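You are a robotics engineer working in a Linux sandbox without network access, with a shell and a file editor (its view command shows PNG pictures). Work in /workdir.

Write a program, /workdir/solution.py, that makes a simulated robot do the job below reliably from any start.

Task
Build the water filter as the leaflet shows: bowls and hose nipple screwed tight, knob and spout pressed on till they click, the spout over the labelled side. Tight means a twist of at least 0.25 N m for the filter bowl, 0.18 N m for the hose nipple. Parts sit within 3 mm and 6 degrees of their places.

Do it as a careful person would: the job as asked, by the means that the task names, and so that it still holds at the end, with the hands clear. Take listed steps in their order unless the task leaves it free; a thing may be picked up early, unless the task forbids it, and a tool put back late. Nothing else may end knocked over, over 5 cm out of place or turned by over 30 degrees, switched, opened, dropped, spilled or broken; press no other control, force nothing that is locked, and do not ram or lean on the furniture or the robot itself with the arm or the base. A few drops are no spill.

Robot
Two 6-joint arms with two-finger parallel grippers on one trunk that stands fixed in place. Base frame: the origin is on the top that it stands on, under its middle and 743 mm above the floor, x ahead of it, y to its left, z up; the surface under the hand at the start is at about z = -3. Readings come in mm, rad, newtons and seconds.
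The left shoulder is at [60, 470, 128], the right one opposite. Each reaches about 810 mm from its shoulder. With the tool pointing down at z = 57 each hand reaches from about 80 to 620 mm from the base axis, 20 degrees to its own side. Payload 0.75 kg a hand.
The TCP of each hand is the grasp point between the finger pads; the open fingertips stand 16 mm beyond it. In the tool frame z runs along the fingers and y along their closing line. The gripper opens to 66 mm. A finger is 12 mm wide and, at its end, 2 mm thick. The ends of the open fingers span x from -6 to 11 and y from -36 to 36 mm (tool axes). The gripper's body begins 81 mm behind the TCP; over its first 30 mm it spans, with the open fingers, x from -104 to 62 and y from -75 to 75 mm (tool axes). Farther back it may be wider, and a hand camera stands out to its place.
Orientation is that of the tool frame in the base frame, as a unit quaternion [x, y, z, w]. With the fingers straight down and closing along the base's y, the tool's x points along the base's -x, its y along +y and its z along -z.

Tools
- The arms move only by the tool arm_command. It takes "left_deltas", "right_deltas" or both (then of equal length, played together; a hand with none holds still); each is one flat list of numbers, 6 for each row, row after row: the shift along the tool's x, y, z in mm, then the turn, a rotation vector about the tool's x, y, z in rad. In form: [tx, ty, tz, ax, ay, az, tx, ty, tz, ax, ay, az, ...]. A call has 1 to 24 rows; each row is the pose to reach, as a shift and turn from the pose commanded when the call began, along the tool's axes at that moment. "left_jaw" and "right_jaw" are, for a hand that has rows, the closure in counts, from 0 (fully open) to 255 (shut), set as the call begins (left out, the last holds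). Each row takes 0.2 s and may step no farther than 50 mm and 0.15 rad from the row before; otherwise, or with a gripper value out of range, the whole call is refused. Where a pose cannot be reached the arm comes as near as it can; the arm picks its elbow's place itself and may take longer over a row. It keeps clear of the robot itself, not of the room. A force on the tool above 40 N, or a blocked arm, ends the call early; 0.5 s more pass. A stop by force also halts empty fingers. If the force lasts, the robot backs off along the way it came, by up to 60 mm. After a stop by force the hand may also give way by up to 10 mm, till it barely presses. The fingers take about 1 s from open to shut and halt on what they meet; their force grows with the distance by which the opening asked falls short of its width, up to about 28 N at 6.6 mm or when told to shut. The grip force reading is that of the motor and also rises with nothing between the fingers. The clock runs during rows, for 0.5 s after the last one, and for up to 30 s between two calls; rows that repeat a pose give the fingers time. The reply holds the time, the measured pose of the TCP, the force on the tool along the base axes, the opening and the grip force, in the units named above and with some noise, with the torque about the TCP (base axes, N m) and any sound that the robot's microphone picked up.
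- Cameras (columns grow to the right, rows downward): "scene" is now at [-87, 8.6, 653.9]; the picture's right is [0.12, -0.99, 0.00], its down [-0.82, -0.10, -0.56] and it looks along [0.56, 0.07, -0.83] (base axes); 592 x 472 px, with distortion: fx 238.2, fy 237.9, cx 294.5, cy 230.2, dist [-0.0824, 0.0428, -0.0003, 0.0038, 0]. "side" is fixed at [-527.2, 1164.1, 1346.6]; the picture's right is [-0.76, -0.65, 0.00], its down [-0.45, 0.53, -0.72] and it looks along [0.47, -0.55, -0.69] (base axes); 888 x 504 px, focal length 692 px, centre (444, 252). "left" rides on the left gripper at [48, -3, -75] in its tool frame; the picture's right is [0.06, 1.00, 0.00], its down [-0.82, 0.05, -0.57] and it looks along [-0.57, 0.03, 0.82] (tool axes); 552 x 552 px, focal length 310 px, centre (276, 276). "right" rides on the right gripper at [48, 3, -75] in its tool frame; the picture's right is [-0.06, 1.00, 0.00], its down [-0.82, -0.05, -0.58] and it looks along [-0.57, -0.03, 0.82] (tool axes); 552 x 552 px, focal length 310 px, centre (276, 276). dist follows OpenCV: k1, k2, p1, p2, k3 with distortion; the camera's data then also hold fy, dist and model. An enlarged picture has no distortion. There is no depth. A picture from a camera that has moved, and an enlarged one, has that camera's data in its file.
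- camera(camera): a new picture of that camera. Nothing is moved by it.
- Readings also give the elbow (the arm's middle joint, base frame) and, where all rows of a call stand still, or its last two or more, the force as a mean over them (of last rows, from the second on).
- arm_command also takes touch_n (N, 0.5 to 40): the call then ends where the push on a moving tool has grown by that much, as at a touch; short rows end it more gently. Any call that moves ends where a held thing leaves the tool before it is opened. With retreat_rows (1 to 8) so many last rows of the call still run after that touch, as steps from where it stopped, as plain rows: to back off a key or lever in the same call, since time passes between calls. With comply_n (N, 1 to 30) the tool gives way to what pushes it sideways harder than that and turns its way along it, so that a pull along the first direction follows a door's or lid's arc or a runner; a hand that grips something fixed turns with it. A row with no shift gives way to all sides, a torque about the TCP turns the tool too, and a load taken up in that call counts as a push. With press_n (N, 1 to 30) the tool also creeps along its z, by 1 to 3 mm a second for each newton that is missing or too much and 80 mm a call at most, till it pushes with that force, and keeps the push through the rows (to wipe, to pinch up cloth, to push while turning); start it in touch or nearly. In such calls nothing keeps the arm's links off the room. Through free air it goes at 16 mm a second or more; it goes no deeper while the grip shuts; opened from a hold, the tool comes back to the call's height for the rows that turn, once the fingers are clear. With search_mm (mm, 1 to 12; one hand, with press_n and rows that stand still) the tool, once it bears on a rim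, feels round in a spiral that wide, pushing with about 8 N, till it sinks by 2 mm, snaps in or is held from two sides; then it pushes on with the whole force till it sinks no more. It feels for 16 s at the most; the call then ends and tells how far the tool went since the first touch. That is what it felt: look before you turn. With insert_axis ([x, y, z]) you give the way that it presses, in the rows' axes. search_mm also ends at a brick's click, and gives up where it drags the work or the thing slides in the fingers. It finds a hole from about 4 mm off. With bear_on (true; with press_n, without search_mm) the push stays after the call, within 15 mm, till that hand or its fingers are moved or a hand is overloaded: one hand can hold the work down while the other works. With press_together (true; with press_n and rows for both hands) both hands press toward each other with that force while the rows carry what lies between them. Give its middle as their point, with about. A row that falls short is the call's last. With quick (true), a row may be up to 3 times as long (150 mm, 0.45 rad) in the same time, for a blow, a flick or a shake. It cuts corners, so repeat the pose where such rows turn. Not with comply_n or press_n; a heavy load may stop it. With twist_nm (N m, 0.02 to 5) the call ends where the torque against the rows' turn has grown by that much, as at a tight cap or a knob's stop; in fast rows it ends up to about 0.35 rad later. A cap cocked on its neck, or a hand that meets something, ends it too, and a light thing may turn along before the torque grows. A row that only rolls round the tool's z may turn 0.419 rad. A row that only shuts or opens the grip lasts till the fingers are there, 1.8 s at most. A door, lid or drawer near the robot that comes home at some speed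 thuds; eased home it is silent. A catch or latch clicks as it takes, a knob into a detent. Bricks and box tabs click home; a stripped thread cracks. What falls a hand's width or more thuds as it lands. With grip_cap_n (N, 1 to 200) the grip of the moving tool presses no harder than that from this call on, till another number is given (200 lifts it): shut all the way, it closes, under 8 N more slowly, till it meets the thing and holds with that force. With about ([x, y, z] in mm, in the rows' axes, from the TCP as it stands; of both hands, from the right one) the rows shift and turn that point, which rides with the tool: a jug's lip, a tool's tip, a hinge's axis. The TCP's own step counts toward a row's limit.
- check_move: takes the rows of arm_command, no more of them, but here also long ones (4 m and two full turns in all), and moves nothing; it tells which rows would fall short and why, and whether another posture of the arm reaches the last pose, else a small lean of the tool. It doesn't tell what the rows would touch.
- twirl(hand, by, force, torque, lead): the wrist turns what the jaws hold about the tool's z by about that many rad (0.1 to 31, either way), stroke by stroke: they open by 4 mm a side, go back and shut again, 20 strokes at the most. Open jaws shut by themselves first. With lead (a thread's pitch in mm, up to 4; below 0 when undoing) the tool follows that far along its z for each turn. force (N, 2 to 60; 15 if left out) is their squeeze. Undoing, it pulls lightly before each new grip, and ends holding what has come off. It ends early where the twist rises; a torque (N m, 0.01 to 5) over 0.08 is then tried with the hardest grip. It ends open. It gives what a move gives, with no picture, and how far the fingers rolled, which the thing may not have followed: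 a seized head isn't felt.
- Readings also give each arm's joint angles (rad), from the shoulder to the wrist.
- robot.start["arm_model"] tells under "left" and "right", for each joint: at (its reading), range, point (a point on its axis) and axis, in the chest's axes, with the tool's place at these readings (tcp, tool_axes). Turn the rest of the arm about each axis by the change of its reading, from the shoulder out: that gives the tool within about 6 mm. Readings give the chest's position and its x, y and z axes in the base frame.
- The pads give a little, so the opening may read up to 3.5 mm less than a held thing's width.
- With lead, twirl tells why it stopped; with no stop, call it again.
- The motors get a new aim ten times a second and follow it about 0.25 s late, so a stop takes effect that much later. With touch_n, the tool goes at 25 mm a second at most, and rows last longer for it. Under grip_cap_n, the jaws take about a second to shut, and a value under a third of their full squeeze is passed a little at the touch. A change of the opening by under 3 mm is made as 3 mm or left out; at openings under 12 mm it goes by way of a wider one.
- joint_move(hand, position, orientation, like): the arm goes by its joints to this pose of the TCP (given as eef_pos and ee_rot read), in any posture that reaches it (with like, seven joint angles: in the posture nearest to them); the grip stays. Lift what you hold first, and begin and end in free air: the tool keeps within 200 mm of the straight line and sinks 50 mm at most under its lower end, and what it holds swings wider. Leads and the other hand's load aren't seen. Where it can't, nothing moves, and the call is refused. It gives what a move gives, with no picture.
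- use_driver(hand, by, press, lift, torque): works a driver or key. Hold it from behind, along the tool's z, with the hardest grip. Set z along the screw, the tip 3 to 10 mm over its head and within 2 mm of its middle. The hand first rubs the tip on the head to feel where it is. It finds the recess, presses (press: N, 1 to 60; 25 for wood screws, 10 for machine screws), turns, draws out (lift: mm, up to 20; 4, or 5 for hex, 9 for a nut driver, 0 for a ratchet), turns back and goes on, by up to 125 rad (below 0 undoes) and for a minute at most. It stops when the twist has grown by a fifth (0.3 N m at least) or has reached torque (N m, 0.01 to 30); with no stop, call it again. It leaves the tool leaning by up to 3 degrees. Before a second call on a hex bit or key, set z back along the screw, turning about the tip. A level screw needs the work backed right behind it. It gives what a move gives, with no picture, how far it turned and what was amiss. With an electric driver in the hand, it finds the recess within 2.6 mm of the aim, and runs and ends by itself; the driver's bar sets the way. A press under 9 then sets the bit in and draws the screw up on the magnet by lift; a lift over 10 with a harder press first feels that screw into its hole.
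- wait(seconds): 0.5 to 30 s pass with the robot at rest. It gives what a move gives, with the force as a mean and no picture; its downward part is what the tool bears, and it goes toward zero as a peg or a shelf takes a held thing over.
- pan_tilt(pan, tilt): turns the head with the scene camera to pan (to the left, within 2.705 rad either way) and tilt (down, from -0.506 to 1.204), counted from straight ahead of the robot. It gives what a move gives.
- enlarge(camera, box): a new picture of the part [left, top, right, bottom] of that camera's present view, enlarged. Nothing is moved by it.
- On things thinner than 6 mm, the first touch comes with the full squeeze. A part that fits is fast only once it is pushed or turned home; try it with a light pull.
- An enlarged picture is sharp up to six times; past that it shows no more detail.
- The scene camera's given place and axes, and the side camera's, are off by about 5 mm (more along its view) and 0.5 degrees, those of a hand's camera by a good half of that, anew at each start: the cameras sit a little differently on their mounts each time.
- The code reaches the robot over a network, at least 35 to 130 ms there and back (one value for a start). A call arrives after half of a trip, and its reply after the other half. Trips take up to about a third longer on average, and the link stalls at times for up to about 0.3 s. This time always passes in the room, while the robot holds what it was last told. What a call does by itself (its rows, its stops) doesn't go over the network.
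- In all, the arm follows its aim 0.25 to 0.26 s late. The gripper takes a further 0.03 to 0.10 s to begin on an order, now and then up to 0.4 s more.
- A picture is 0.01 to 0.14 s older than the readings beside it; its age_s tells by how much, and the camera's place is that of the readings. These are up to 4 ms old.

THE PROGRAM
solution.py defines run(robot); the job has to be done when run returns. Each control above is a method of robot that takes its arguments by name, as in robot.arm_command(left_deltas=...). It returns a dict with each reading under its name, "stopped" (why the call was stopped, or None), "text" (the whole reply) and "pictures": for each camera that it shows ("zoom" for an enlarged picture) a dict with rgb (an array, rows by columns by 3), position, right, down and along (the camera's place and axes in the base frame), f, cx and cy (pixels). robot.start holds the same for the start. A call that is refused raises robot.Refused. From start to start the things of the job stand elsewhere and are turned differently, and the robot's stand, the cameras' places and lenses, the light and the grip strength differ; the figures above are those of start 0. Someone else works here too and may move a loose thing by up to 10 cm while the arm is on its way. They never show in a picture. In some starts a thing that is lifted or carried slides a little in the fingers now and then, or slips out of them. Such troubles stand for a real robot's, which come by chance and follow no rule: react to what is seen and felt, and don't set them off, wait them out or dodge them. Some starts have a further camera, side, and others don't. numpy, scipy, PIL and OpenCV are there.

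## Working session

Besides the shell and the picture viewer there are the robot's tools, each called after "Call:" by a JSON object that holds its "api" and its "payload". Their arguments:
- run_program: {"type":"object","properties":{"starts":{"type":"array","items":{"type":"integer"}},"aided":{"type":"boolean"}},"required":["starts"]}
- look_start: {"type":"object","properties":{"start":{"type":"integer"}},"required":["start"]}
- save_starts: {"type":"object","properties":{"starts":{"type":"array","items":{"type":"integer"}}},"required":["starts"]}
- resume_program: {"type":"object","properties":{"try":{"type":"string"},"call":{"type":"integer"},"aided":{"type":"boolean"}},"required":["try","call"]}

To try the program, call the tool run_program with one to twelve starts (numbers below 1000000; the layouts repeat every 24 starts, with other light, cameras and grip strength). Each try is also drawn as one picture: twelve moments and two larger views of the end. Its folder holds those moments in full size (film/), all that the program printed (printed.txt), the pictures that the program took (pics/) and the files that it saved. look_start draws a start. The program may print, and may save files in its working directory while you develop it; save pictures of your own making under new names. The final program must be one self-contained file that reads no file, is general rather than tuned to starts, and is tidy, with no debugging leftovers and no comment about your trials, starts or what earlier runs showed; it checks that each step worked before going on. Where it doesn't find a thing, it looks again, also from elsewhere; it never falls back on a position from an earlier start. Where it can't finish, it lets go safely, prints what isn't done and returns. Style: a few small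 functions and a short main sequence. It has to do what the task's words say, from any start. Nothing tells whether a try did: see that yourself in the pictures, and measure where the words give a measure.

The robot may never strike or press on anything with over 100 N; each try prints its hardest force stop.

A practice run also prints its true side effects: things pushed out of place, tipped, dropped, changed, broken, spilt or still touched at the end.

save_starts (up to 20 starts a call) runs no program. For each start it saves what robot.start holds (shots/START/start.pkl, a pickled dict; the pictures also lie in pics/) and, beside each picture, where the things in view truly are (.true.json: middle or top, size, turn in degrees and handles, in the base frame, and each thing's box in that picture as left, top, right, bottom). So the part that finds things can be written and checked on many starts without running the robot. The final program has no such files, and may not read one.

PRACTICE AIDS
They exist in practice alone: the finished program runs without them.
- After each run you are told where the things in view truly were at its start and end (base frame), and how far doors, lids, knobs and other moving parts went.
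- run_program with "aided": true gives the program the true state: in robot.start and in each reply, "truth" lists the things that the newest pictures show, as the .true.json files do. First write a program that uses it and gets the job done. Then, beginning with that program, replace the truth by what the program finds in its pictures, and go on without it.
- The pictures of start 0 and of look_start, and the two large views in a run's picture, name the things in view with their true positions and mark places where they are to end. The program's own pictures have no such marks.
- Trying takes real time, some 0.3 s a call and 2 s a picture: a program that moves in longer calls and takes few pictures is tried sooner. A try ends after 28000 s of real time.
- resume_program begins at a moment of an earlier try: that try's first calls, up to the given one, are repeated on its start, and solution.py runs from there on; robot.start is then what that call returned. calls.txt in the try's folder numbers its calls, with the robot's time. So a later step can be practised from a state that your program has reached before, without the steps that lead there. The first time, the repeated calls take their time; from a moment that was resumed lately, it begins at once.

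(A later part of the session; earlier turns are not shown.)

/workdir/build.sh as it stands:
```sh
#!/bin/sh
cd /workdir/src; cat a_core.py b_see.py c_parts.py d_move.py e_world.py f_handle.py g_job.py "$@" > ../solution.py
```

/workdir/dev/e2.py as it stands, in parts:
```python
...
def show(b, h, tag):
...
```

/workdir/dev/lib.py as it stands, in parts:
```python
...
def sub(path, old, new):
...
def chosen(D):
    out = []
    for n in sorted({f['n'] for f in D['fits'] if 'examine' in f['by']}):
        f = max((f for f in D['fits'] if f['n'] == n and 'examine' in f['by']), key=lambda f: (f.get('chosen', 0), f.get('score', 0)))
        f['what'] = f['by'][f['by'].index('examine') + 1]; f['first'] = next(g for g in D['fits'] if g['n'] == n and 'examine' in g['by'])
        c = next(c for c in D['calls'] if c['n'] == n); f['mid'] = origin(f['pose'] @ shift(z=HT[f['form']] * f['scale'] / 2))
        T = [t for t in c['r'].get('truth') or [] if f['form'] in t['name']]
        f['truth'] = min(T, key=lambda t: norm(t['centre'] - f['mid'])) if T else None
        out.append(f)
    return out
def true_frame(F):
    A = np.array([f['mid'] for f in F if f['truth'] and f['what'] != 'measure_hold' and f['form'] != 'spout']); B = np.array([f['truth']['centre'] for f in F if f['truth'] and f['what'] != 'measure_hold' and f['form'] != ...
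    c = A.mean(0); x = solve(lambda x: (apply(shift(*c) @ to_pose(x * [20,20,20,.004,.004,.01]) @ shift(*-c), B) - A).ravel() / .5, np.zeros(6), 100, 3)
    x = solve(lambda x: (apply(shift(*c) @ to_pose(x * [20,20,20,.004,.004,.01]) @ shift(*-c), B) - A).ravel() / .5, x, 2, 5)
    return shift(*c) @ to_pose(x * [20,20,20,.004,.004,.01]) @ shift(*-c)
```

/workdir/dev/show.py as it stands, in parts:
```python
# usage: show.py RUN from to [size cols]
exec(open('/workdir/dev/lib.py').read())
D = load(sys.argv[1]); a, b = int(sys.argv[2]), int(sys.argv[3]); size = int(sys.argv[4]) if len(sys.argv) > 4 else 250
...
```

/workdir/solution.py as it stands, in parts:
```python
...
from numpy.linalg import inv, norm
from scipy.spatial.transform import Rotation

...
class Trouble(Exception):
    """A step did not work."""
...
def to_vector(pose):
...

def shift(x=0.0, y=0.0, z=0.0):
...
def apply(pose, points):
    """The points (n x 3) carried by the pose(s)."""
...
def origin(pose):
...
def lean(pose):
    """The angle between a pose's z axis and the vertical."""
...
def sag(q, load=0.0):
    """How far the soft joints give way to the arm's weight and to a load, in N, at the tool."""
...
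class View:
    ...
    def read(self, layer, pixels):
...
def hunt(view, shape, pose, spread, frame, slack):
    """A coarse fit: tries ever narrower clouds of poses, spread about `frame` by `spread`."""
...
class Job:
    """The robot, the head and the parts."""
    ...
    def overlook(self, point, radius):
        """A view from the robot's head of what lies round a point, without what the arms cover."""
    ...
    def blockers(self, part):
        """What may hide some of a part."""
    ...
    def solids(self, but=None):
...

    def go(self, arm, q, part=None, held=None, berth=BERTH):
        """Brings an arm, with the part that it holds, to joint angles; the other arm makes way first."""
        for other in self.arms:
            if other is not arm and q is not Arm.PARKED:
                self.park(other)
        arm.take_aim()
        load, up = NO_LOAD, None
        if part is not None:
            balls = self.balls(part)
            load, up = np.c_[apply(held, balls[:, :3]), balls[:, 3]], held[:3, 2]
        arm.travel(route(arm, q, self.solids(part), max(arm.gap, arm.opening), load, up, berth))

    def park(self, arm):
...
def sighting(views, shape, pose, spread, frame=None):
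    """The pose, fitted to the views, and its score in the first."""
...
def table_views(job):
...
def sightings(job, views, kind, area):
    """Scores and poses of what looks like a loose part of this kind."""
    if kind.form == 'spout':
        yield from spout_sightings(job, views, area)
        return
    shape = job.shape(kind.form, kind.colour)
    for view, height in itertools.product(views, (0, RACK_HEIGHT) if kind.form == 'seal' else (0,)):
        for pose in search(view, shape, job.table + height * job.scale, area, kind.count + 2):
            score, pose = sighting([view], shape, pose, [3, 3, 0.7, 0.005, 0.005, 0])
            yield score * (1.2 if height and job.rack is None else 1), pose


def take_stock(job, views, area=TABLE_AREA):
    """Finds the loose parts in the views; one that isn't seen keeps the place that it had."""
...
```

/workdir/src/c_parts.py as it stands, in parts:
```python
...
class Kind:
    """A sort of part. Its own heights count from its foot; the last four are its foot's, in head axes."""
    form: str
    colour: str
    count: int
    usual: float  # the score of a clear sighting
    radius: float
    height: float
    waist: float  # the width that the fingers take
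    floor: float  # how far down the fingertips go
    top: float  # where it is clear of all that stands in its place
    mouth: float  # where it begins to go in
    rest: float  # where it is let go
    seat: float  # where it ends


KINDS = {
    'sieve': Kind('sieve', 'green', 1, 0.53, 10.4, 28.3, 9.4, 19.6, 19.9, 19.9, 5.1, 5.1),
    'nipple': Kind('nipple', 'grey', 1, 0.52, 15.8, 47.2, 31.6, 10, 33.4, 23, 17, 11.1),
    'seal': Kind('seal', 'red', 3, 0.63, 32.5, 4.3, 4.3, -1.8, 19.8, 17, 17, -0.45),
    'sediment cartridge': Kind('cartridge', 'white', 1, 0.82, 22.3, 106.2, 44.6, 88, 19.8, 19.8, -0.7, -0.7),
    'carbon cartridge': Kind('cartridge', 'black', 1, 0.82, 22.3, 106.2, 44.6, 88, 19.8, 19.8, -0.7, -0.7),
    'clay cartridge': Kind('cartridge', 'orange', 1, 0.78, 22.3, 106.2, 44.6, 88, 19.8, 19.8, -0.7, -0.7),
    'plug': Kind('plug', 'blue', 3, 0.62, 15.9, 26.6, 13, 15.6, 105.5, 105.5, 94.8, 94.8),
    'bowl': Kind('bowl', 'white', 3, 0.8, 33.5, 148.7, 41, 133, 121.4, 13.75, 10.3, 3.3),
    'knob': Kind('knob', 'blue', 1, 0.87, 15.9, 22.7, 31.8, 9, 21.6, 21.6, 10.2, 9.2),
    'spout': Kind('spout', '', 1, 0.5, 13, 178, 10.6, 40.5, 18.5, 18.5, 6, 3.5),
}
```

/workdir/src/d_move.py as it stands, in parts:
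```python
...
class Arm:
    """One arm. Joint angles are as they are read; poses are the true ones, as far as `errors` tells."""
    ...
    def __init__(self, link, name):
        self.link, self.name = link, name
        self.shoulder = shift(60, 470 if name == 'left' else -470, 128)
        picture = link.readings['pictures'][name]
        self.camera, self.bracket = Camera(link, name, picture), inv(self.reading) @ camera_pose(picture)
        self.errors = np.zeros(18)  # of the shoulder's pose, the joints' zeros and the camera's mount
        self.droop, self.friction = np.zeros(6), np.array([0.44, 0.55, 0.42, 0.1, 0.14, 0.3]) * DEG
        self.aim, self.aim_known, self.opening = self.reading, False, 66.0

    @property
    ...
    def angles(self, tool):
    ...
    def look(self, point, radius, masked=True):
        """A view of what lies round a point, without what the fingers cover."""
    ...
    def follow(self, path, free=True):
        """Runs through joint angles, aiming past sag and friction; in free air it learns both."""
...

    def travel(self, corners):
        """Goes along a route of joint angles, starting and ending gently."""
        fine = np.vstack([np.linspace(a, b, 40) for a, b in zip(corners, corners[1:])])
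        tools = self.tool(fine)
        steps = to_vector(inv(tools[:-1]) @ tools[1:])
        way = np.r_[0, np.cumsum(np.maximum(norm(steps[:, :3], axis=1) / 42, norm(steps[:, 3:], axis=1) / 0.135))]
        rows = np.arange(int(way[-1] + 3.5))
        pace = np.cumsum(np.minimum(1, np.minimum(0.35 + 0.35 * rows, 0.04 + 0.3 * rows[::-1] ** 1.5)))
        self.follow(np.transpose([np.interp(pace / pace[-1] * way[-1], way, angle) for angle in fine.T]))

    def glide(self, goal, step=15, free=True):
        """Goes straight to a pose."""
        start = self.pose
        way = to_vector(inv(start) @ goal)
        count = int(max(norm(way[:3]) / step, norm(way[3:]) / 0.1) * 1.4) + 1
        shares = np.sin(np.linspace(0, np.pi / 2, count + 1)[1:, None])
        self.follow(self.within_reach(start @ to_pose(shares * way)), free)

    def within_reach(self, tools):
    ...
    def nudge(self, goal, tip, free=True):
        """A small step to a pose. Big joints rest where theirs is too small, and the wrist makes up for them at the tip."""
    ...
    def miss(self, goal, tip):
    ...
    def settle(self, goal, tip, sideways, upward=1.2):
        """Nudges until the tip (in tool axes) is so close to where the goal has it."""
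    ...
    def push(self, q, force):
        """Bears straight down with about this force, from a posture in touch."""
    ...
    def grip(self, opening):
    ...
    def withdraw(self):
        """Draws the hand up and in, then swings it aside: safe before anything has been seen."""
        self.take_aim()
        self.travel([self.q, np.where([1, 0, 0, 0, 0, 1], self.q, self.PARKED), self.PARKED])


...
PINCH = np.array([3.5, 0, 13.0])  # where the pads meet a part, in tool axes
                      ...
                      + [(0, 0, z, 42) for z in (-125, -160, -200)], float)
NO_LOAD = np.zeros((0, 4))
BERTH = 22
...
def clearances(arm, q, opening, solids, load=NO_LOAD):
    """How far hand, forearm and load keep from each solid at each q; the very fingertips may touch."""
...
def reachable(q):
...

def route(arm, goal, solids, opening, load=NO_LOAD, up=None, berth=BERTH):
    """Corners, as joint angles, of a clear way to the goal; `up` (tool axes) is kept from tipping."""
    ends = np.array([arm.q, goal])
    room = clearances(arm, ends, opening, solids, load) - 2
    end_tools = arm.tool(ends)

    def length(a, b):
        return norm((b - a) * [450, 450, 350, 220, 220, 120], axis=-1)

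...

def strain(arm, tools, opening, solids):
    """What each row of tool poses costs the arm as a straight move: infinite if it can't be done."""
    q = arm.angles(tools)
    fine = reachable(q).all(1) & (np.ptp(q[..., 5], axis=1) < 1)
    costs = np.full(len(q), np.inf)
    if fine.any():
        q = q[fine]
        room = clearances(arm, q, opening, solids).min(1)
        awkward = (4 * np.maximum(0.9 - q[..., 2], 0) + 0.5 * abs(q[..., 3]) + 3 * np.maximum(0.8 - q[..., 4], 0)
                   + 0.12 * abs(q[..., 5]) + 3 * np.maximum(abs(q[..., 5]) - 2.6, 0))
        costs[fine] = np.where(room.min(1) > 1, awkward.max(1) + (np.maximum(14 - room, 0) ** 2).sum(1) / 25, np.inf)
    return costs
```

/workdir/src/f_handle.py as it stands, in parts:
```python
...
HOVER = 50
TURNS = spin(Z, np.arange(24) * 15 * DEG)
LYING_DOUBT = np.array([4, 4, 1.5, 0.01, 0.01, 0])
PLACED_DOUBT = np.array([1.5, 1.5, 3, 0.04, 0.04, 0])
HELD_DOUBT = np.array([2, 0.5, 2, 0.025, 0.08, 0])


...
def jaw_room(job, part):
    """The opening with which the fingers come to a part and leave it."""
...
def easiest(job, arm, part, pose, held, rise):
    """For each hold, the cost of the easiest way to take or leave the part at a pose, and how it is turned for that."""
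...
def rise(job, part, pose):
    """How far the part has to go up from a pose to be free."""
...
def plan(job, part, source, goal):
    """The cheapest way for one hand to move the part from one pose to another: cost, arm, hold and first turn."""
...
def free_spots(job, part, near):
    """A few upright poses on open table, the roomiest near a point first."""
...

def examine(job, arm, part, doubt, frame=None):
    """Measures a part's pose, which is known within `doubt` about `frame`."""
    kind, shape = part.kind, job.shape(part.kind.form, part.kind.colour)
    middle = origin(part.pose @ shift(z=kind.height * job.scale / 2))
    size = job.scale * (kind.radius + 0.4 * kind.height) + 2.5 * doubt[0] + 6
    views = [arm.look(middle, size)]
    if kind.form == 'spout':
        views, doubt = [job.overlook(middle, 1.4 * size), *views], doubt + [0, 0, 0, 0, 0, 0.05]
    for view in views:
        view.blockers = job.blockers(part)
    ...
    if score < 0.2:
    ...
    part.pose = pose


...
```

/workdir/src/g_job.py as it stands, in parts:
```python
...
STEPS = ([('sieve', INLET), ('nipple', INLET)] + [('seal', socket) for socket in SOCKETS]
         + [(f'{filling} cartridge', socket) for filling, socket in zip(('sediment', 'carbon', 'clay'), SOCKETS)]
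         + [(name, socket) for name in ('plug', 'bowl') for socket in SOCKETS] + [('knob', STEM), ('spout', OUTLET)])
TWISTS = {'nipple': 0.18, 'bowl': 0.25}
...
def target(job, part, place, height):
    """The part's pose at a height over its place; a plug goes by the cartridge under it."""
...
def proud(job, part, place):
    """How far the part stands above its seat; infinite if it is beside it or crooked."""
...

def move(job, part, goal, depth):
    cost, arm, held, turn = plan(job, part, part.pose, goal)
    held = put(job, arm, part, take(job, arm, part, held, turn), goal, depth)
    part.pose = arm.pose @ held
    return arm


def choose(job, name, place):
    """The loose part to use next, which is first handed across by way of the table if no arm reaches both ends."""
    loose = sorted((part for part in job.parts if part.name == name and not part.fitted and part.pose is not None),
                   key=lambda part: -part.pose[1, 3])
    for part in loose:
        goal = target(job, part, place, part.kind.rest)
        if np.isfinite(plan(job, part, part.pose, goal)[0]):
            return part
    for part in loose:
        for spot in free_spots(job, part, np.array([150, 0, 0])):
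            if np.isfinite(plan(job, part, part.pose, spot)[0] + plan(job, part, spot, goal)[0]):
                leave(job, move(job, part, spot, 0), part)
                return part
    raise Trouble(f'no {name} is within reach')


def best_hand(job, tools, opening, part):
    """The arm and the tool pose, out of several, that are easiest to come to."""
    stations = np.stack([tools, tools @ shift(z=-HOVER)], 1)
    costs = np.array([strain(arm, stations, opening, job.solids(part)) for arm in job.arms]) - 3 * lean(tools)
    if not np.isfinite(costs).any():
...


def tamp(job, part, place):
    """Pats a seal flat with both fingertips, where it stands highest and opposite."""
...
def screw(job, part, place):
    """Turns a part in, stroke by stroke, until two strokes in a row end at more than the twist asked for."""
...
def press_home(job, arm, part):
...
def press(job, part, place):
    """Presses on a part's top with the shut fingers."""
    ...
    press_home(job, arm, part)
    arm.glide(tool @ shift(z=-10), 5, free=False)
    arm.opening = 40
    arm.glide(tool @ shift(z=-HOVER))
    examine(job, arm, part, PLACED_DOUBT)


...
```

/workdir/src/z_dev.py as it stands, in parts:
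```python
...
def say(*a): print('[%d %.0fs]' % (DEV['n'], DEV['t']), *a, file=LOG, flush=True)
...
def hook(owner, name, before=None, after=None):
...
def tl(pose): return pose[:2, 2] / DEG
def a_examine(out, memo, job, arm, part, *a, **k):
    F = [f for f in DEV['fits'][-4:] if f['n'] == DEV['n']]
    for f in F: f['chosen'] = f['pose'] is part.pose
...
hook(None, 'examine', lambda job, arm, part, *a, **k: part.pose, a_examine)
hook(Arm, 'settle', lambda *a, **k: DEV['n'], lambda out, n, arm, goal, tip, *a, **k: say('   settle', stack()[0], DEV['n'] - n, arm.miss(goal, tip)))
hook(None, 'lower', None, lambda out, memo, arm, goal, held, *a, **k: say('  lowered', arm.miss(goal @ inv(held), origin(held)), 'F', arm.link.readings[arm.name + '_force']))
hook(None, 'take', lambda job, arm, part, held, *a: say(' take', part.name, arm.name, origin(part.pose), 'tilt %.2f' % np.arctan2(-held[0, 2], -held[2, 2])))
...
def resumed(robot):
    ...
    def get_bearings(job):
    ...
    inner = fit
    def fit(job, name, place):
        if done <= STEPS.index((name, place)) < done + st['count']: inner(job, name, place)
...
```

View /workdir/tmp/s.png

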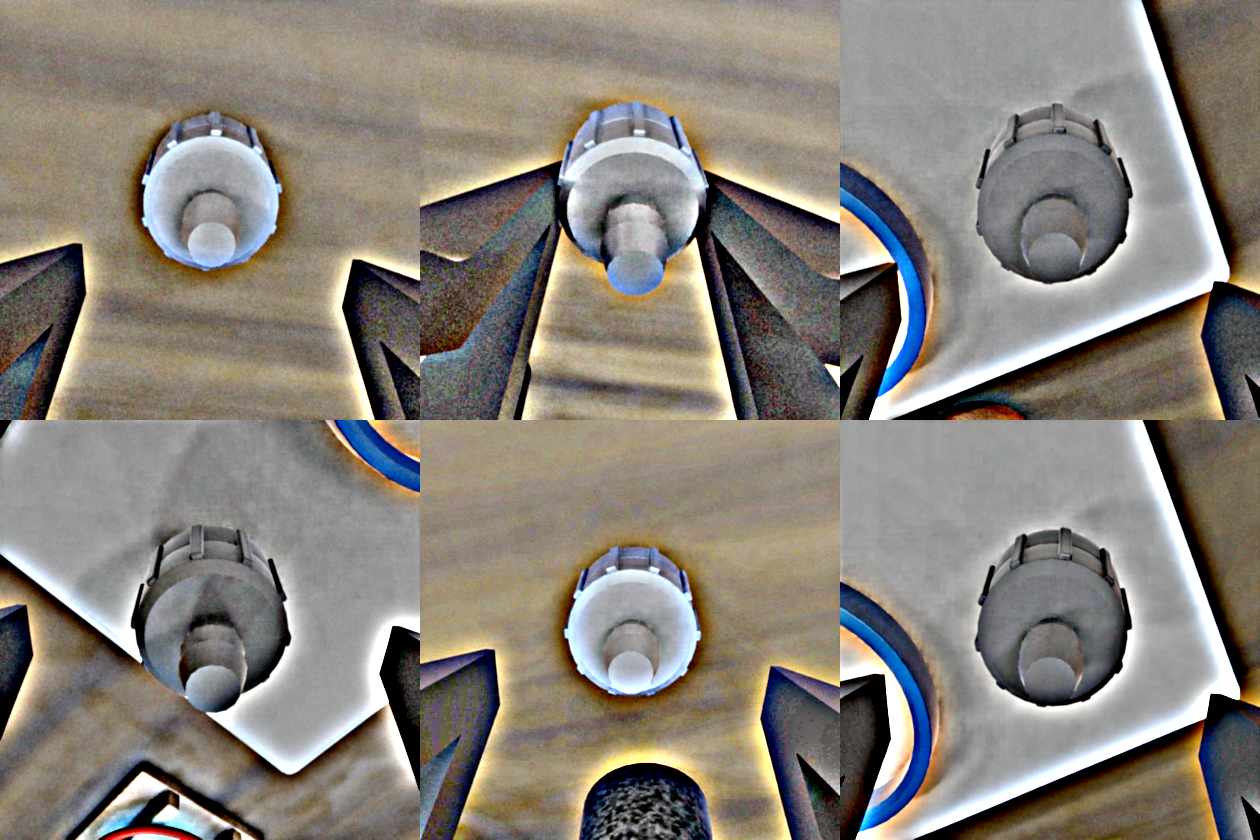

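```bash
cd /workdir && python3 - <<'EOF'
exec(open('/workdir/dev/lib.py').read())
s = open('src/d_move.py').read()
a, b = s.index('def route('), s.index('def strain(')
s = s[:a] + '''def waypoints(arm, ends):
    """Postures to go by between two others: over and behind both, and high between them."""
    random = np.random.default_rng(0)
    between = ends[0] + np.clip(random.uniform(-0.5, 1.5, (300, 1)), 0, 1) * (ends[1] - ends[0])
    aside = random.normal(size=(2, 300)) * random.uniform(0, 100, 300)
    high = arm.angles(shift(*aside, random.uniform(10, 280, 300)) @ arm.tool(between))
    back, up = np.mgrid[0:121:40, 0:161:40].reshape(2, -1)[:, 1:, None]
    exits = arm.angles(shift(z=up) @ arm.tool(ends) @ shift(z=-back)).reshape(-1, 6)
    stops = np.vstack([exits, high[abs(high - between)[:, 5] < 1.5], np.where([1, 0, 0, 0, 0, 1], ends, arm.PARKED)])
    return stops[reachable(stops)]


def route(arm, goal, solids, opening, load=NO_LOAD, up=None, berth=BERTH):
    """A clear way to the goal, as joint angles, and the room along it; `up` (tool axes) is kept from tipping."""
    ends = np.array([arm.q, goal])
    end_room, end_tools = clearances(arm, ends, opening, solids, load) - 2, arm.tool(ends)

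    def length(a, b):
        return norm((b - a) * [450, 450, 350, 220, 220, 120], axis=-1)

    def leg(a, b, step):
        return np.linspace(a, b, int(length(a, b) / step) + 3)

    def clear(q):
        tools = arm.tool(q)
        needed = np.min(end_room + berth / 110 * norm(origin(tools[:, None] - end_tools), axis=2, keepdims=True), 1)
        fine = (clearances(arm, q, opening, solids, load) >= np.minimum(needed, berth)).all(1)
        if up is not None:
            fine &= np.arccos(0.999 * tools[:, 2, :3] @ up) < np.arccos(0.999 * end_tools[:, 2, :3] @ up).max() + 0.35
        return fine

    stops = waypoints(arm, ends)
    stops = np.vstack([ends, stops[clear(stops)]])
    lengths, checked = length(stops[:, None], stops) + 60, set()
    for _ in range(400):
        onward = dijkstra(lengths, indices=1, return_predecessors=True)[1]
        if onward[0] < 0:
            break
        way = [0]
        while way[-1] != 1:
            a, b = way[-1], onward[way[-1]]
            if (a, b) not in checked and not clear(leg(stops[a], stops[b], 14)).all():
                lengths[a, b] = lengths[b, a] = np.inf
                break
            checked.add((a, b))
            way.append(b)
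        else:
            path = np.vstack([leg(a, b, 6) for a, b in zip(stops[way], stops[way[1:]])])
            return path, clearances(arm, path, opening, solids, load).min(1)
    if berth > 8:
        return route(arm, goal, solids, opening, load, up, berth / 2)
    raise Trouble(f'the {arm.name} arm finds no clear way')


''' + s[b:]
a, b = s.index('    def travel('), s.index('    def glide(')
s = s[:a] + '''    def travel(self, path, room):
        """Goes along a path of joint angles: gently at both ends, and slowly where there is little room."""
        tools = self.tool(path)
        steps = to_vector(inv(tools[:-1]) @ tools[1:])
        lasts = np.maximum(norm(steps[:, :3], axis=1) / 42, norm(steps[:, 3:], axis=1) / 0.135)
        way = np.r_[0, np.cumsum(lasts / np.clip(room[1:] / 50, 0.25, 1))]
        rows = np.arange(int(way[-1] + 3.5))
        pace = np.cumsum(np.minimum(1, np.minimum(0.35 + 0.35 * rows, 0.04 + 0.3 * rows[::-1] ** 1.5)))
        self.follow(np.transpose([np.interp(pace / pace[-1] * way[-1], way, angle) for angle in path.T]))

''' + s[b:]
s = s.replace('''        self.travel([self.q, np.where([1, 0, 0, 0, 0, 1], self.q, self.PARKED), self.PARKED])
''', '''        drawn_in = np.where([1, 0, 0, 0, 0, 1], self.q, self.PARKED)
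        self.travel(np.r_[np.linspace(self.q, drawn_in, 40), np.linspace(drawn_in, self.PARKED, 40)], np.full(80, 50))
''')
s = s.replace("NO_LOAD = np.zeros((0, 4))", "NO_LOAD = np.zeros((0, 4))")
open('src/d_move.py', 'w').write(s)
sub('a_', "from scipy.spatial", "from scipy.sparse.csgraph import dijkstra\nfrom scipy.spatial")
sub('d_', "self.aim, self.aim_known, self.opening = self.reading, False, 66.0", "self.aim, self.aim_known, self.opening = self.reading, False, 66.0\n        self.part = self.held = None  # what it holds, and the pose of that in tool axes")
sub('e_', '''    def go(self, arm, q, part=None, held=None, berth=BERTH):''', '''    def go(self, arm, q, berth=BERTH):''')
sub('e_', '''        if part is not None:
            balls = self.balls(part)
            load, up = np.c_[apply(held, balls[:, :3]), balls[:, 3]], held[:3, 2]
        arm.travel(route(arm, q, self.solids(part), max(arm.gap, arm.opening), load, up, berth))''', '''        if arm.part is not None:
            balls = self.balls(arm.part)
            load, up = np.c_[apply(arm.held, balls[:, :3]), balls[:, 3]], arm.held[:3, 2]
        arm.travel(*route(arm, q, self.solids(arm.part), max(arm.gap, arm.opening), load, up, berth))''')
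sub('e_', "sighting([view], shape, pose, [3, 3, 0.7, 0.005, 0.005, 0])", "sighting([view], shape, pose, [3, 3, 0.05, 0.001, 0.001, 0])")
s = open('src/c_parts.py').read()
s = s.replace("    floor: float  # how far down the fingertips go\n", "    floor: float  # how far down the fingertips go\n    force: float  # the most that it is pushed in with while it is held, in N\n")
for a, b in (('9.4, 19.6,', 8), ('31.6, 10,', 0), ('4.3, -1.8,', 0), ('44.6, 88,', 8), ('13, 15.6,', 28), ('41, 133,', 0), ('31.8, 9,', 12), ('10.6, 40.5,', 16)): s = s.replace(a, a + ' %d,' % b)
open('src/c_parts.py', 'w').write(s)

s = open('src/f_handle.py').read()
a = s.index('def examine(')
s = s[:a].replace('''LYING_DOUBT = np.array([4, 4, 1.5, 0.01, 0.01, 0])
PLACED_DOUBT = np.array([1.5, 1.5, 3, 0.04, 0.04, 0])
HELD_DOUBT = np.array([2, 0.5, 2, 0.025, 0.08, 0])
''', '''# How far a part may be from where it is thought to be: a shift and a turn, along and about x, y and z.
STANDING = np.array([4, 4, 0.08, 0.001, 0.001, 0])
PLACED = np.array([1, 1, 3, 0.03, 0.03, 0])
HELD = np.array([0.1, 0.1, 0.1, 0.001, 0.003, 0])
SLIPPED = np.array([2, 0.3, 3, 0.02, 0.08, 0])
''') + '''def close_ups(job, arm, part, margin=16):
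    middle = origin(part.pose @ shift(z=part.kind.height * job.scale / 2))
    size = job.scale * (part.kind.radius + 0.4 * part.kind.height) + margin
    views = [arm.look(middle, size)]
    if part.name == 'spout':
        views.insert(0, job.overlook(middle, 1.4 * size))
    for view in views:
        view.blockers = job.blockers(part)
    return views


def best_fit(job, part, views, doubt, frame):
    """The score and pose of the part in the views, where its pose is known within `doubt` about `frame`."""
    shape = job.shape(part.kind.form, part.kind.colour)
    if part.name == 'spout':
        doubt = doubt + [0, 0, 0.1, 0.005, 0.005, 0.015] * doubt[:1]
    guesses = [part.pose, hunt(views[0], shape, part.pose, doubt, frame, max(doubt[0], 2))]
    return max((sighting(views, shape, guess, doubt, frame) for guess in guesses), key=lambda fit: fit[0])


def examine(job, arm, part, doubt):
    """Measures the pose of a part that isn't carried; tells how far it is from where it was thought to be."""
    score, pose = best_fit(job, part, close_ups(job, arm, part), doubt, shift(*origin(part.pose)))
    if score < 0.4 * part.kind.usual:
        raise Trouble(f'the {part.name} is not where it should be')
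    moved, part.pose = norm(origin(pose - part.pose)), pose
    return moved


def check_grip(job, arm):
    waist = arm.part.kind.waist * job.scale
    if abs(arm.gap + 1 - waist) > 2.3 + 0.05 * waist:
        raise Trouble(f'the {arm.part.name} is not in the hand')


def check_hold(job, arm):
    """Looks whether the part still sits in the hand as it did, and else how it does."""
    check_grip(job, arm)
    part, pinch = arm.part, arm.pose @ shift(*PINCH)
    part.pose = arm.pose @ arm.held
    views = close_ups(job, arm, part)
    (score, pose), (slipped_score, slipped) = (best_fit(job, part, views, doubt, pinch) for doubt in (HELD, SLIPPED))
    if slipped_score > 1.25 * score + 0.03:
        score, pose = slipped_score, slipped
    if score < 0.35 * part.kind.usual:
        raise Trouble(f'the {part.name} has shifted in the hand')
    part.pose, arm.held = pose, inv(arm.pose) @ pose


def approach(job, arm, tool, opening):
    """Brings the empty hand to hover behind a pose."""
    arm.opening = opening
    job.go(arm, arm.within_reach(tool @ shift(z=-HOVER)))


def take(job, arm, part, held, turn):
    approach(job, arm, part.pose @ turn @ inv(held), max(jaw_room(job, part), 40))
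    examine(job, arm, part, STANDING)
    short = shift(z=-min(part.kind.height - part.kind.floor + 8, 24))
    arm.opening = jaw_room(job, part)
    arm.glide(part.pose @ turn @ inv(held) @ short, 10)
    if examine(job, arm, part, STANDING / 2) > 4:
        raise Trouble(f'the {part.name} has moved')
    tool = part.pose @ turn @ inv(held)
    arm.settle(tool @ short, PINCH, 1.2, 2)
    arm.glide(tool, 8, free=False)
    if norm(arm.miss(tool, PINCH)) > 5:
        raise Trouble(f'the fingers do not get round the {part.name}')
    arm.settle(tool, PINCH, 0.9, 0.9)
    arm.grip(0)
    arm.part, arm.held = part, held
    check_grip(job, arm)
    examine(job, arm, part, STANDING / 4 + (part.kind.height > 100) * np.array([0, 0, 0, 0.01, 0.01, 0]))
    arm.held = inv(arm.pose) @ part.pose
    arm.glide(shift(z=rise(job, part, part.pose)) @ arm.pose, 10, free=False)


def lower(arm, goal, height):
    """Lowers the held part onto a pose from so far above it, until it bears; tells how far above it stopped."""
    tip, seated = origin(arm.held), goal @ inv(arm.held)
    give = arm.pose[2, 3] - arm.tool(arm.q + sag(arm.q, 2.5) - sag(arm.q))[2, 3]
    for up in np.linspace(height, -0.5, int(height / 3) + 2)[1:]:
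        arm.nudge(shift(z=up) @ seated, tip, free=False)
        if arm.miss(seated, tip)[2] > up + 1.2 + give:
            break
    return arm.miss(seated, tip)[2]


def insert(arm, goal, depth):
    """Tries to bring the held part in from just above its mouth, pushing once it has entered."""
    short = lower(arm, goal, depth + 3)
    for force in np.arange(4, arm.part.kind.force + 1, 4):
        if 0.8 < short < depth - 3:
            arm.push(arm.angles(shift(z=-min(short, 3)) @ arm.pose), force)
            short = arm.miss(goal @ inv(arm.held), origin(arm.held))[2]
    return short < 2


def put(job, arm, goal, depth):
    """Carries the held part over its goal and brings it down; it has little play on the last `depth` of the way."""
    part = arm.part
    height = rise(job, part, goal)
    (cost,), (turn,) = easiest(job, arm, part, goal, arm.held[None], height)
    if not np.isfinite(cost):
        raise Trouble(f'the {part.name} cannot be put down as it is held')
    goal = goal @ turn

    def line_up(up):
        check_hold(job, arm)
        tool = shift(z=up) @ goal @ inv(arm.held)
        arm.glide(tool, 12)
        arm.settle(tool, origin(arm.held), 0.7)

    job.go(arm, arm.angles(shift(z=height) @ goal @ inv(arm.held)))
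    if height > depth + 50:
        line_up(height - 6)
        line_up(depth + 12)
    for _ in range(5):
        line_up(depth + 3)
        if insert(arm, goal, depth):
            part.pose = goal
            return
        arm.glide(shift(z=depth + 9) @ goal @ inv(arm.held), 6, free=False)
    raise Trouble(f'the {part.name} does not go in')


def back_off(arm):
    tool = arm.pose
    arm.glide(tool @ shift(z=-HOVER / 2), 10, free=False)
    arm.opening = max(arm.opening, 40)
    arm.glide(tool @ shift(z=-HOVER))


def let_go(job, arm):
    arm.follow([arm.q], free=False)
    arm.grip(jaw_room(job, arm.part))
    arm.part = None
    back_off(arm)
'''
open('src/f_handle.py', 'w').write(s)

s = open('src/g_job.py').read()
a, b = s.index('def move('), s.index('def best_hand(')
s = s[:a] + '''def move(job, part, goal, depth):
    """Takes the part to a pose; gives the arm that still holds it there."""
    _, arm, held, turn = plan(job, part, part.pose, goal)
    take(job, arm, part, held, turn)
    put(job, arm, goal, depth)
    return arm


def choose(job, name, place):
    """The loose part to use next. It is first handed across by way of the table if that is much easier."""
    loose = [part for part in job.parts if part.name == name and not part.fitted and part.pose is not None]
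    if not loose:
        raise Trouble(f'no {name} is in sight')
    goal = target(job, loose[0], place, loose[0].kind.rest)
    ways = [(plan(job, part, part.pose, goal)[0], part, None) for part in loose]
    if min(way[0] for way in ways) > 7:
        ways += [(3 + plan(job, part, part.pose, spot)[0] + plan(job, part, spot, goal)[0], part, spot)
                 for part in loose for spot in free_spots(job, part, np.array([150, 0, 0]))]
    cost, part, spot = min(ways, key=lambda way: way[0])
    if not np.isfinite(cost):
        raise Trouble(f'no {name} is within reach')
    if spot is not None:
        let_go(job, move(job, part, spot, 0))
    return part


''' + s[b:]
s = s.replace('PLACED_DOUBT', 'PLACED')
s = s.replace('''    arm.glide(tool @ shift(z=-10), 5, free=False)
    arm.opening = 40
    arm.glide(tool @ shift(z=-HOVER))
''', '''    back_off(arm)
''')
s = s[:s.index('def fit(')] + '''def try_to_fit(job, name, place):
    part = choose(job, name, place)
    kind = part.kind
    arm = move(job, part, target(job, part, place, kind.rest), (kind.mouth - kind.rest) * job.scale)
    if name == 'spout':
        press_home(job, arm, part)
    let_go(job, arm)
    part.pose = target(job, part, place, 2 if name == 'seal' else kind.rest)
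    examine(job, arm, part, PLACED)
    if proud(job, part, place) > kind.rest - kind.seat + 3:
        raise Trouble(f'the {name} is not in its place')
    if name == 'seal':
        for _ in range(3):
            if proud(job, part, place) + 30 * lean(part.pose) > 1.3:
                tamp(job, part, place)
    elif name in TWISTS:
        screw(job, part, place)
    elif name == 'knob':
        press(job, part, place)
    part.fitted = True


def recover(job):
    for arm in job.arms:
        if arm.part is not None and arm.gap > 2:
            raise RuntimeError('holding')
        arm.part = None
        if abs(arm.q - Arm.PARKED).max() > 0.1:
            arm.grip(max(arm.opening, 20))
            job.park(arm)
    take_stock(job, table_views(job))


def fit(job, name, place):
    for _ in range(2):
        try:
            return try_to_fit(job, name, place)
        except Trouble as trouble:
            recover(job)
    raise Trouble('gave up')


def run(robot):
    job = Job(robot)
    get_bearings(job)
    for name, place in STEPS:
        fit(job, name, place)
    for arm in job.arms:
        job.park(arm)
'''
open('src/g_job.py', 'w').write(s)
sub('z_', '''def a_examine(out, memo, job, arm, part, *a, **k):
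''', '''def a_examine(out, memo, job, arm, part=None, *a, **k):
    part = part or arm.part
''')
sub('z_', '''hook(Arm, 'settle',''', '''hook(None, 'check_hold', lambda job, arm: arm.pose @ arm.held, a_examine)
hook(Arm, 'settle',''')
sub('z_', "lambda out, memo, arm, goal, held, *a, **k: say('  lowered', arm.miss(goal @ inv(held), origin(held))", "lambda out, memo, arm, goal, *a, **k: say('  lowered', arm.miss(goal @ inv(arm.held), origin(arm.held))")
for p in ('dev/lib.py', 'dev/show.py'):
    s = open(p).read().replace("'examine' in", "'best_fit' in").replace("f['by'][f['by'].index('examine') + 1]", "next(b for b in f['by'][f['by'].index('best_fit') + 1:] if b not in ('examine', '<genexpr>'))").replace('measure_hold', 'check_hold'); open(p, 'w').write(s)
EOF
./build.sh z_dev.py; python3 -c "import solution" ; rm -f log.txt; python3 -m pyflakes solution.py 2>&1 | head
```

```text
python3.13: No module named pyflakes
```

Call:
{"api": "run_program", "payload": {"starts": [0,25,29,34], "aided": true}}

```text
start 0: the program ran to its end; ended at 729 s after 549 calls; force stops 0; side effects: wf bowl1 is still touched; picture: runs/018_start0/film.png
truly, at the start (base frame, mm): rubber seal middle [242.0, 575.0, 16.0], turned -91.0 degrees; sediment cartridge middle [477.0, 290.0, 50.0], turned -60.0 degrees; end plug middle [95.0, -93.0, 11.0], turned -56.0 degrees; rubber seal middle [241.0, 495.0, 16.0], turned -91.0 degrees; carbon cartridge middle [475.0, 401.0, 50.0], turned -105.0 degrees; end plug middle [423.0, -52.0, 11.0], turned -90.0 degrees; rubber seal middle [239.0, 414.0, 16.0], turned -91.0 degrees; clay cartridge middle [412.0, 197.0, 50.0], turned -95.0 degrees; end plug middle [290.0, -177.0, 11.0], turned -107.0 degrees; inlet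 sieve middle [418.0, 310.0, 12.0], turned -73.0 degrees; filter bowl middle [416.0, 57.0, 72.0], turned -60.0 degrees; filter bowl middle [510.0, -7.0, 72.0], turned -99.0 degrees; filter bowl middle [425.0, -155.0, 72.0], turned -55.0 degrees; hose nipple middle [345.0, 463.0, 21.0], turned -108.0 degrees; filter tap knob middle [119.0, -180.0, 9.0], turned -65.0 degrees; filter spout middle [307.0, -303.0, 107.0], turned -87.0 degrees
truly, at the end (base frame, mm): rubber seal middle [304.0, 204.0, 38.0], turned 40.0 degrees; sediment cartridge middle [305.0, 205.0, 89.0], turned -79.0 degrees; end plug middle [305.0, 204.0, 146.0], turned -16.0 degrees; rubber seal middle [290.0, 4.0, 38.0], turned -157.0 degrees; carbon cartridge middle [299.0, 105.0, 89.0], turned -154.0 degrees; end plug middle [292.0, 4.0, 146.0], turned -49.0 degrees; rubber seal middle [297.0, 103.0, 38.0], turned -155.0 degrees; clay cartridge middle [292.0, 3.0, 89.0], turned -114.0 degrees; end plug middle [299.0, 105.0, 145.0], turned -36.0 degrees; inlet sieve middle [311.0, 287.0, 56.0], turned -77.0 degrees; filter bowl middle [305.0, 205.0, 114.0], turned -101.0 degrees; filter bowl middle [298.0, 105.0, 137.0], turned -133.0 degrees; filter bowl middle [425.0, -155.0, 72.0], turned -55.0 degrees; hose nipple middle [311.0, 287.0, 71.0], turned -132.0 degrees; filter tap knob middle [119.0, -180.0, 9.0], turned -65.0 degrees; filter spout middle [307.0, -303.0, 107.0], turned -87.0 degrees

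    out = inner(*a, **k)
  File "solution.py", line 1538, in fit
    recover(job)
    ~~~~~~~^^^^^
  File "solution.py", line 1525, in recover
    raise RuntimeError('holding')
RuntimeError: holding

fitted 12, real 715 s, cpu 102

start 25: the program ran to its end; ended at 724 s after 507 calls; force stops 0; side effects: wf bowl0 is still touched; picture: runs/018_start25/film.png
truly, at the start (base frame, mm): rubber seal middle [204.0, 449.0, 16.0], turned -101.0 degrees; sediment cartridge middle [445.0, 196.0, 50.0], turned -84.0 degrees; end plug middle [158.0, -170.0, 12.0], turned -129.0 degrees; rubber seal middle [190.0, 378.0, 16.0], turned -101.0 degrees; carbon cartridge middle [434.0, 345.0, 50.0], turned -87.0 degrees; end plug middle [171.0, -258.0, 12.0], turned -122.0 degrees; rubber seal middle [176.0, 307.0, 16.0], turned -101.0 degrees; clay cartridge middle [437.0, 90.0, 50.0], turned -63.0 degrees; end plug middle [332.0, -246.0, 12.0], turned -93.0 degrees; inlet sieve middle [339.0, 311.0, 13.0], turned -97.0 degrees; filter bowl middle [411.0, -118.0, 70.0], turned -98.0 degrees; filter bowl middle [531.0, -155.0, 70.0], turned -95.0 degrees; filter bowl middle [416.0, -238.0, 70.0], turned -122.0 degrees; hose nipple middle [461.0, 280.0, 21.0], turned -61.0 degrees; filter tap knob middle [298.0, -308.0, 10.0], turned -69.0 degrees; filter spout middle [378.0, -430.0, 104.0], turned -102.0 degrees
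truly, at the end (base frame, mm): rubber seal middle [283.0, -87.0, 39.0], turned 77.0 degrees; sediment cartridge middle [288.0, 107.0, 86.0], turned -101.0 degrees; end plug middle [288.0, 107.0, 140.0], turned -116.0 degrees; rubber seal middle [285.0, 12.0, 39.0], turned 168.0 degrees; carbon cartridge middle [285.0, 11.0, 86.0], turned -132.0 degrees; end plug middle [285.0, 11.0, 141.0], turned -63.0 degrees; rubber seal middle [289.0, 107.0, 38.0], turned 33.0 degrees; clay cartridge middle [283.0, -85.0, 86.0], turned -94.0 degrees; end plug middle [283.0, -85.0, 140.0], turned 86.0 degrees; inlet sieve middle [289.0, 186.0, 55.0], turned -128.0 degrees; filter bowl middle [411.0, -118.0, 70.0], turned -98.0 degrees; filter bowl middle [531.0, -155.0, 70.0], turned -95.0 degrees; filter bowl middle [416.0, -238.0, 70.0], turned -122.0 degrees; hose nipple middle [290.0, 187.0, 70.0], turned 134.0 degrees; filter tap knob middle [298.0, -308.0, 10.0], turned -69.0 degrees; filter spout middle [378.0, -430.0, 104.0], turned -102.0 degrees

    out = inner(*a, **k)
  File "solution.py", line 1538, in fit
    recover(job)
    ~~~~~~~^^^^^
  File "solution.py", line 1525, in recover
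    raise RuntimeError('holding')
RuntimeError: holding

fitted 11, real 614 s, cpu 77

start 29: the program ran to its end; ended at 222 s after 147 calls; force stops 0; side effects: wf nipple is still touched; picture: runs/018_start29/film.png
truly, at the start (base frame, mm): rubber seal middle [208.0, 581.0, 15.0], turned -93.0 degrees; sediment cartridge middle [404.0, 409.0, 45.0], turned -94.0 degrees; end plug middle [149.0, 26.0, 9.0], turned -112.0 degrees; rubber seal middle [205.0, 506.0, 15.0], turned -93.0 degrees; carbon cartridge middle [421.0, 491.0, 45.0], turned -101.0 degrees; end plug middle [236.0, -157.0, 9.0], turned -98.0 degrees; rubber seal middle [201.0, 431.0, 15.0], turned -93.0 degrees; clay cartridge middle [408.0, 276.0, 45.0], turned -70.0 degrees; end plug middle [281.0, -88.0, 9.0], turned -94.0 degrees; inlet sieve middle [394.0, 356.0, 10.0], turned -79.0 degrees; filter bowl middle [384.0, 133.0, 64.0], turned -93.0 degrees; filter bowl middle [425.0, -22.0, 64.0], turned -116.0 degrees; filter bowl middle [516.0, -32.0, 64.0], turned -86.0 degrees; hose nipple middle [354.0, 501.0, 18.0], turned -66.0 degrees; filter tap knob middle [296.0, -163.0, 7.0], turned -53.0 degrees; filter spout middle [289.0, -279.0, 96.0], turned -62.0 degrees
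truly, at the end (base frame, mm): rubber seal middle [208.0, 581.0, 15.0], turned -93.0 degrees; sediment cartridge middle [404.0, 409.0, 45.0], turned -94.0 degrees; end plug middle [149.0, 26.0, 9.0], turned -112.0 degrees; rubber seal middle [205.0, 506.0, 15.0], turned -93.0 degrees; carbon cartridge middle [421.0, 491.0, 45.0], turned -101.0 degrees; end plug middle [236.0, -157.0, 9.0], turned -98.0 degrees; rubber seal middle [201.0, 431.0, 15.0], turned -93.0 degrees; clay cartridge middle [408.0, 276.0, 45.0], turned -70.0 degrees; end plug middle [281.0, -88.0, 9.0], turned -94.0 degrees; inlet sieve middle [261.0, 324.0, 50.0], turned -4.0 degrees; filter bowl middle [384.0, 133.0, 64.0], turned -93.0 degrees; filter bowl middle [425.0, -22.0, 64.0], turned -116.0 degrees; filter bowl middle [516.0, -32.0, 64.0], turned -86.0 degrees; hose nipple middle [265.0, 322.0, 86.0], turned -79.0 degrees; filter tap knob middle [296.0, -163.0, 7.0], turned -53.0 degrees; filter spout middle [289.0, -279.0, 96.0], turned -62.0 degrees

    out = inner(*a, **k)
  File "solution.py", line 1538, in fit
    recover(job)
    ~~~~~~~^^^^^
  File "solution.py", line 1525, in recover
    raise RuntimeError('holding')
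RuntimeError: holding

fitted 1, real 225 s, cpu 61

start 34: the program ran to its end; ended at 256 s after 168 calls; force stops 0; side effects: wf nipple is still touched; picture: runs/018_start34/film.png
truly, at the start (base frame, mm): rubber seal middle [273.0, 530.0, 11.0], turned -101.0 degrees; sediment cartridge middle [433.0, 330.0, 46.0], turned -106.0 degrees; end plug middle [143.0, -60.0, 7.0], turned -104.0 degrees; rubber seal middle [258.0, 454.0, 11.0], turned -101.0 degrees; carbon cartridge middle [488.0, 393.0, 46.0], turned -104.0 degrees; end plug middle [275.0, -188.0, 7.0], turned -116.0 degrees; rubber seal middle [244.0, 379.0, 11.0], turned -101.0 degrees; clay cartridge middle [437.0, 245.0, 46.0], turned -120.0 degrees; end plug middle [378.0, -194.0, 7.0], turned -78.0 degrees; inlet sieve middle [356.0, 365.0, 8.0], turned -125.0 degrees; filter bowl middle [433.0, 74.0, 68.0], turned -95.0 degrees; filter bowl middle [422.0, -112.0, 68.0], turned -102.0 degrees; filter bowl middle [461.0, -222.0, 68.0], turned -96.0 degrees; hose nipple middle [355.0, 467.0, 17.0], turned -79.0 degrees; filter tap knob middle [139.0, -149.0, 5.0], turned -113.0 degrees; filter spout middle [397.0, -374.0, 103.0], turned -78.0 degrees
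truly, at the end (base frame, mm): rubber seal middle [273.0, 530.0, 11.0], turned -101.0 degrees; sediment cartridge middle [433.0, 330.0, 46.0], turned -106.0 degrees; end plug middle [143.0, -60.0, 7.0], turned -104.0 degrees; rubber seal middle [258.0, 454.0, 11.0], turned -101.0 degrees; carbon cartridge middle [488.0, 393.0, 46.0], turned -104.0 degrees; end plug middle [275.0, -188.0, 7.0], turned -116.0 degrees; rubber seal middle [244.0, 379.0, 11.0], turned -101.0 degrees; clay cartridge middle [437.0, 245.0, 46.0], turned -120.0 degrees; end plug middle [378.0, -194.0, 7.0], turned -78.0 degrees; inlet sieve middle [319.0, 272.0, 52.0], turned 59.0 degrees; filter bowl middle [433.0, 74.0, 68.0], turned -95.0 degrees; filter bowl middle [422.0, -112.0, 68.0], turned -102.0 degrees; filter bowl middle [461.0, -222.0, 68.0], turned -96.0 degrees; hose nipple middle [326.0, 271.0, 89.0], turned -111.0 degrees; filter tap knob middle [139.0, -149.0, 5.0], turned -113.0 degrees; filter spout middle [397.0, -374.0, 103.0], turned -78.0 degrees

    out = inner(*a, **k)
  File "solution.py", line 1538, in fit
    recover(job)
    ~~~~~~~^^^^^
  File "solution.py", line 1525, in recover
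    raise RuntimeError('holding')
RuntimeError: holding

fitted 1, real 266 s, cpu 77
```

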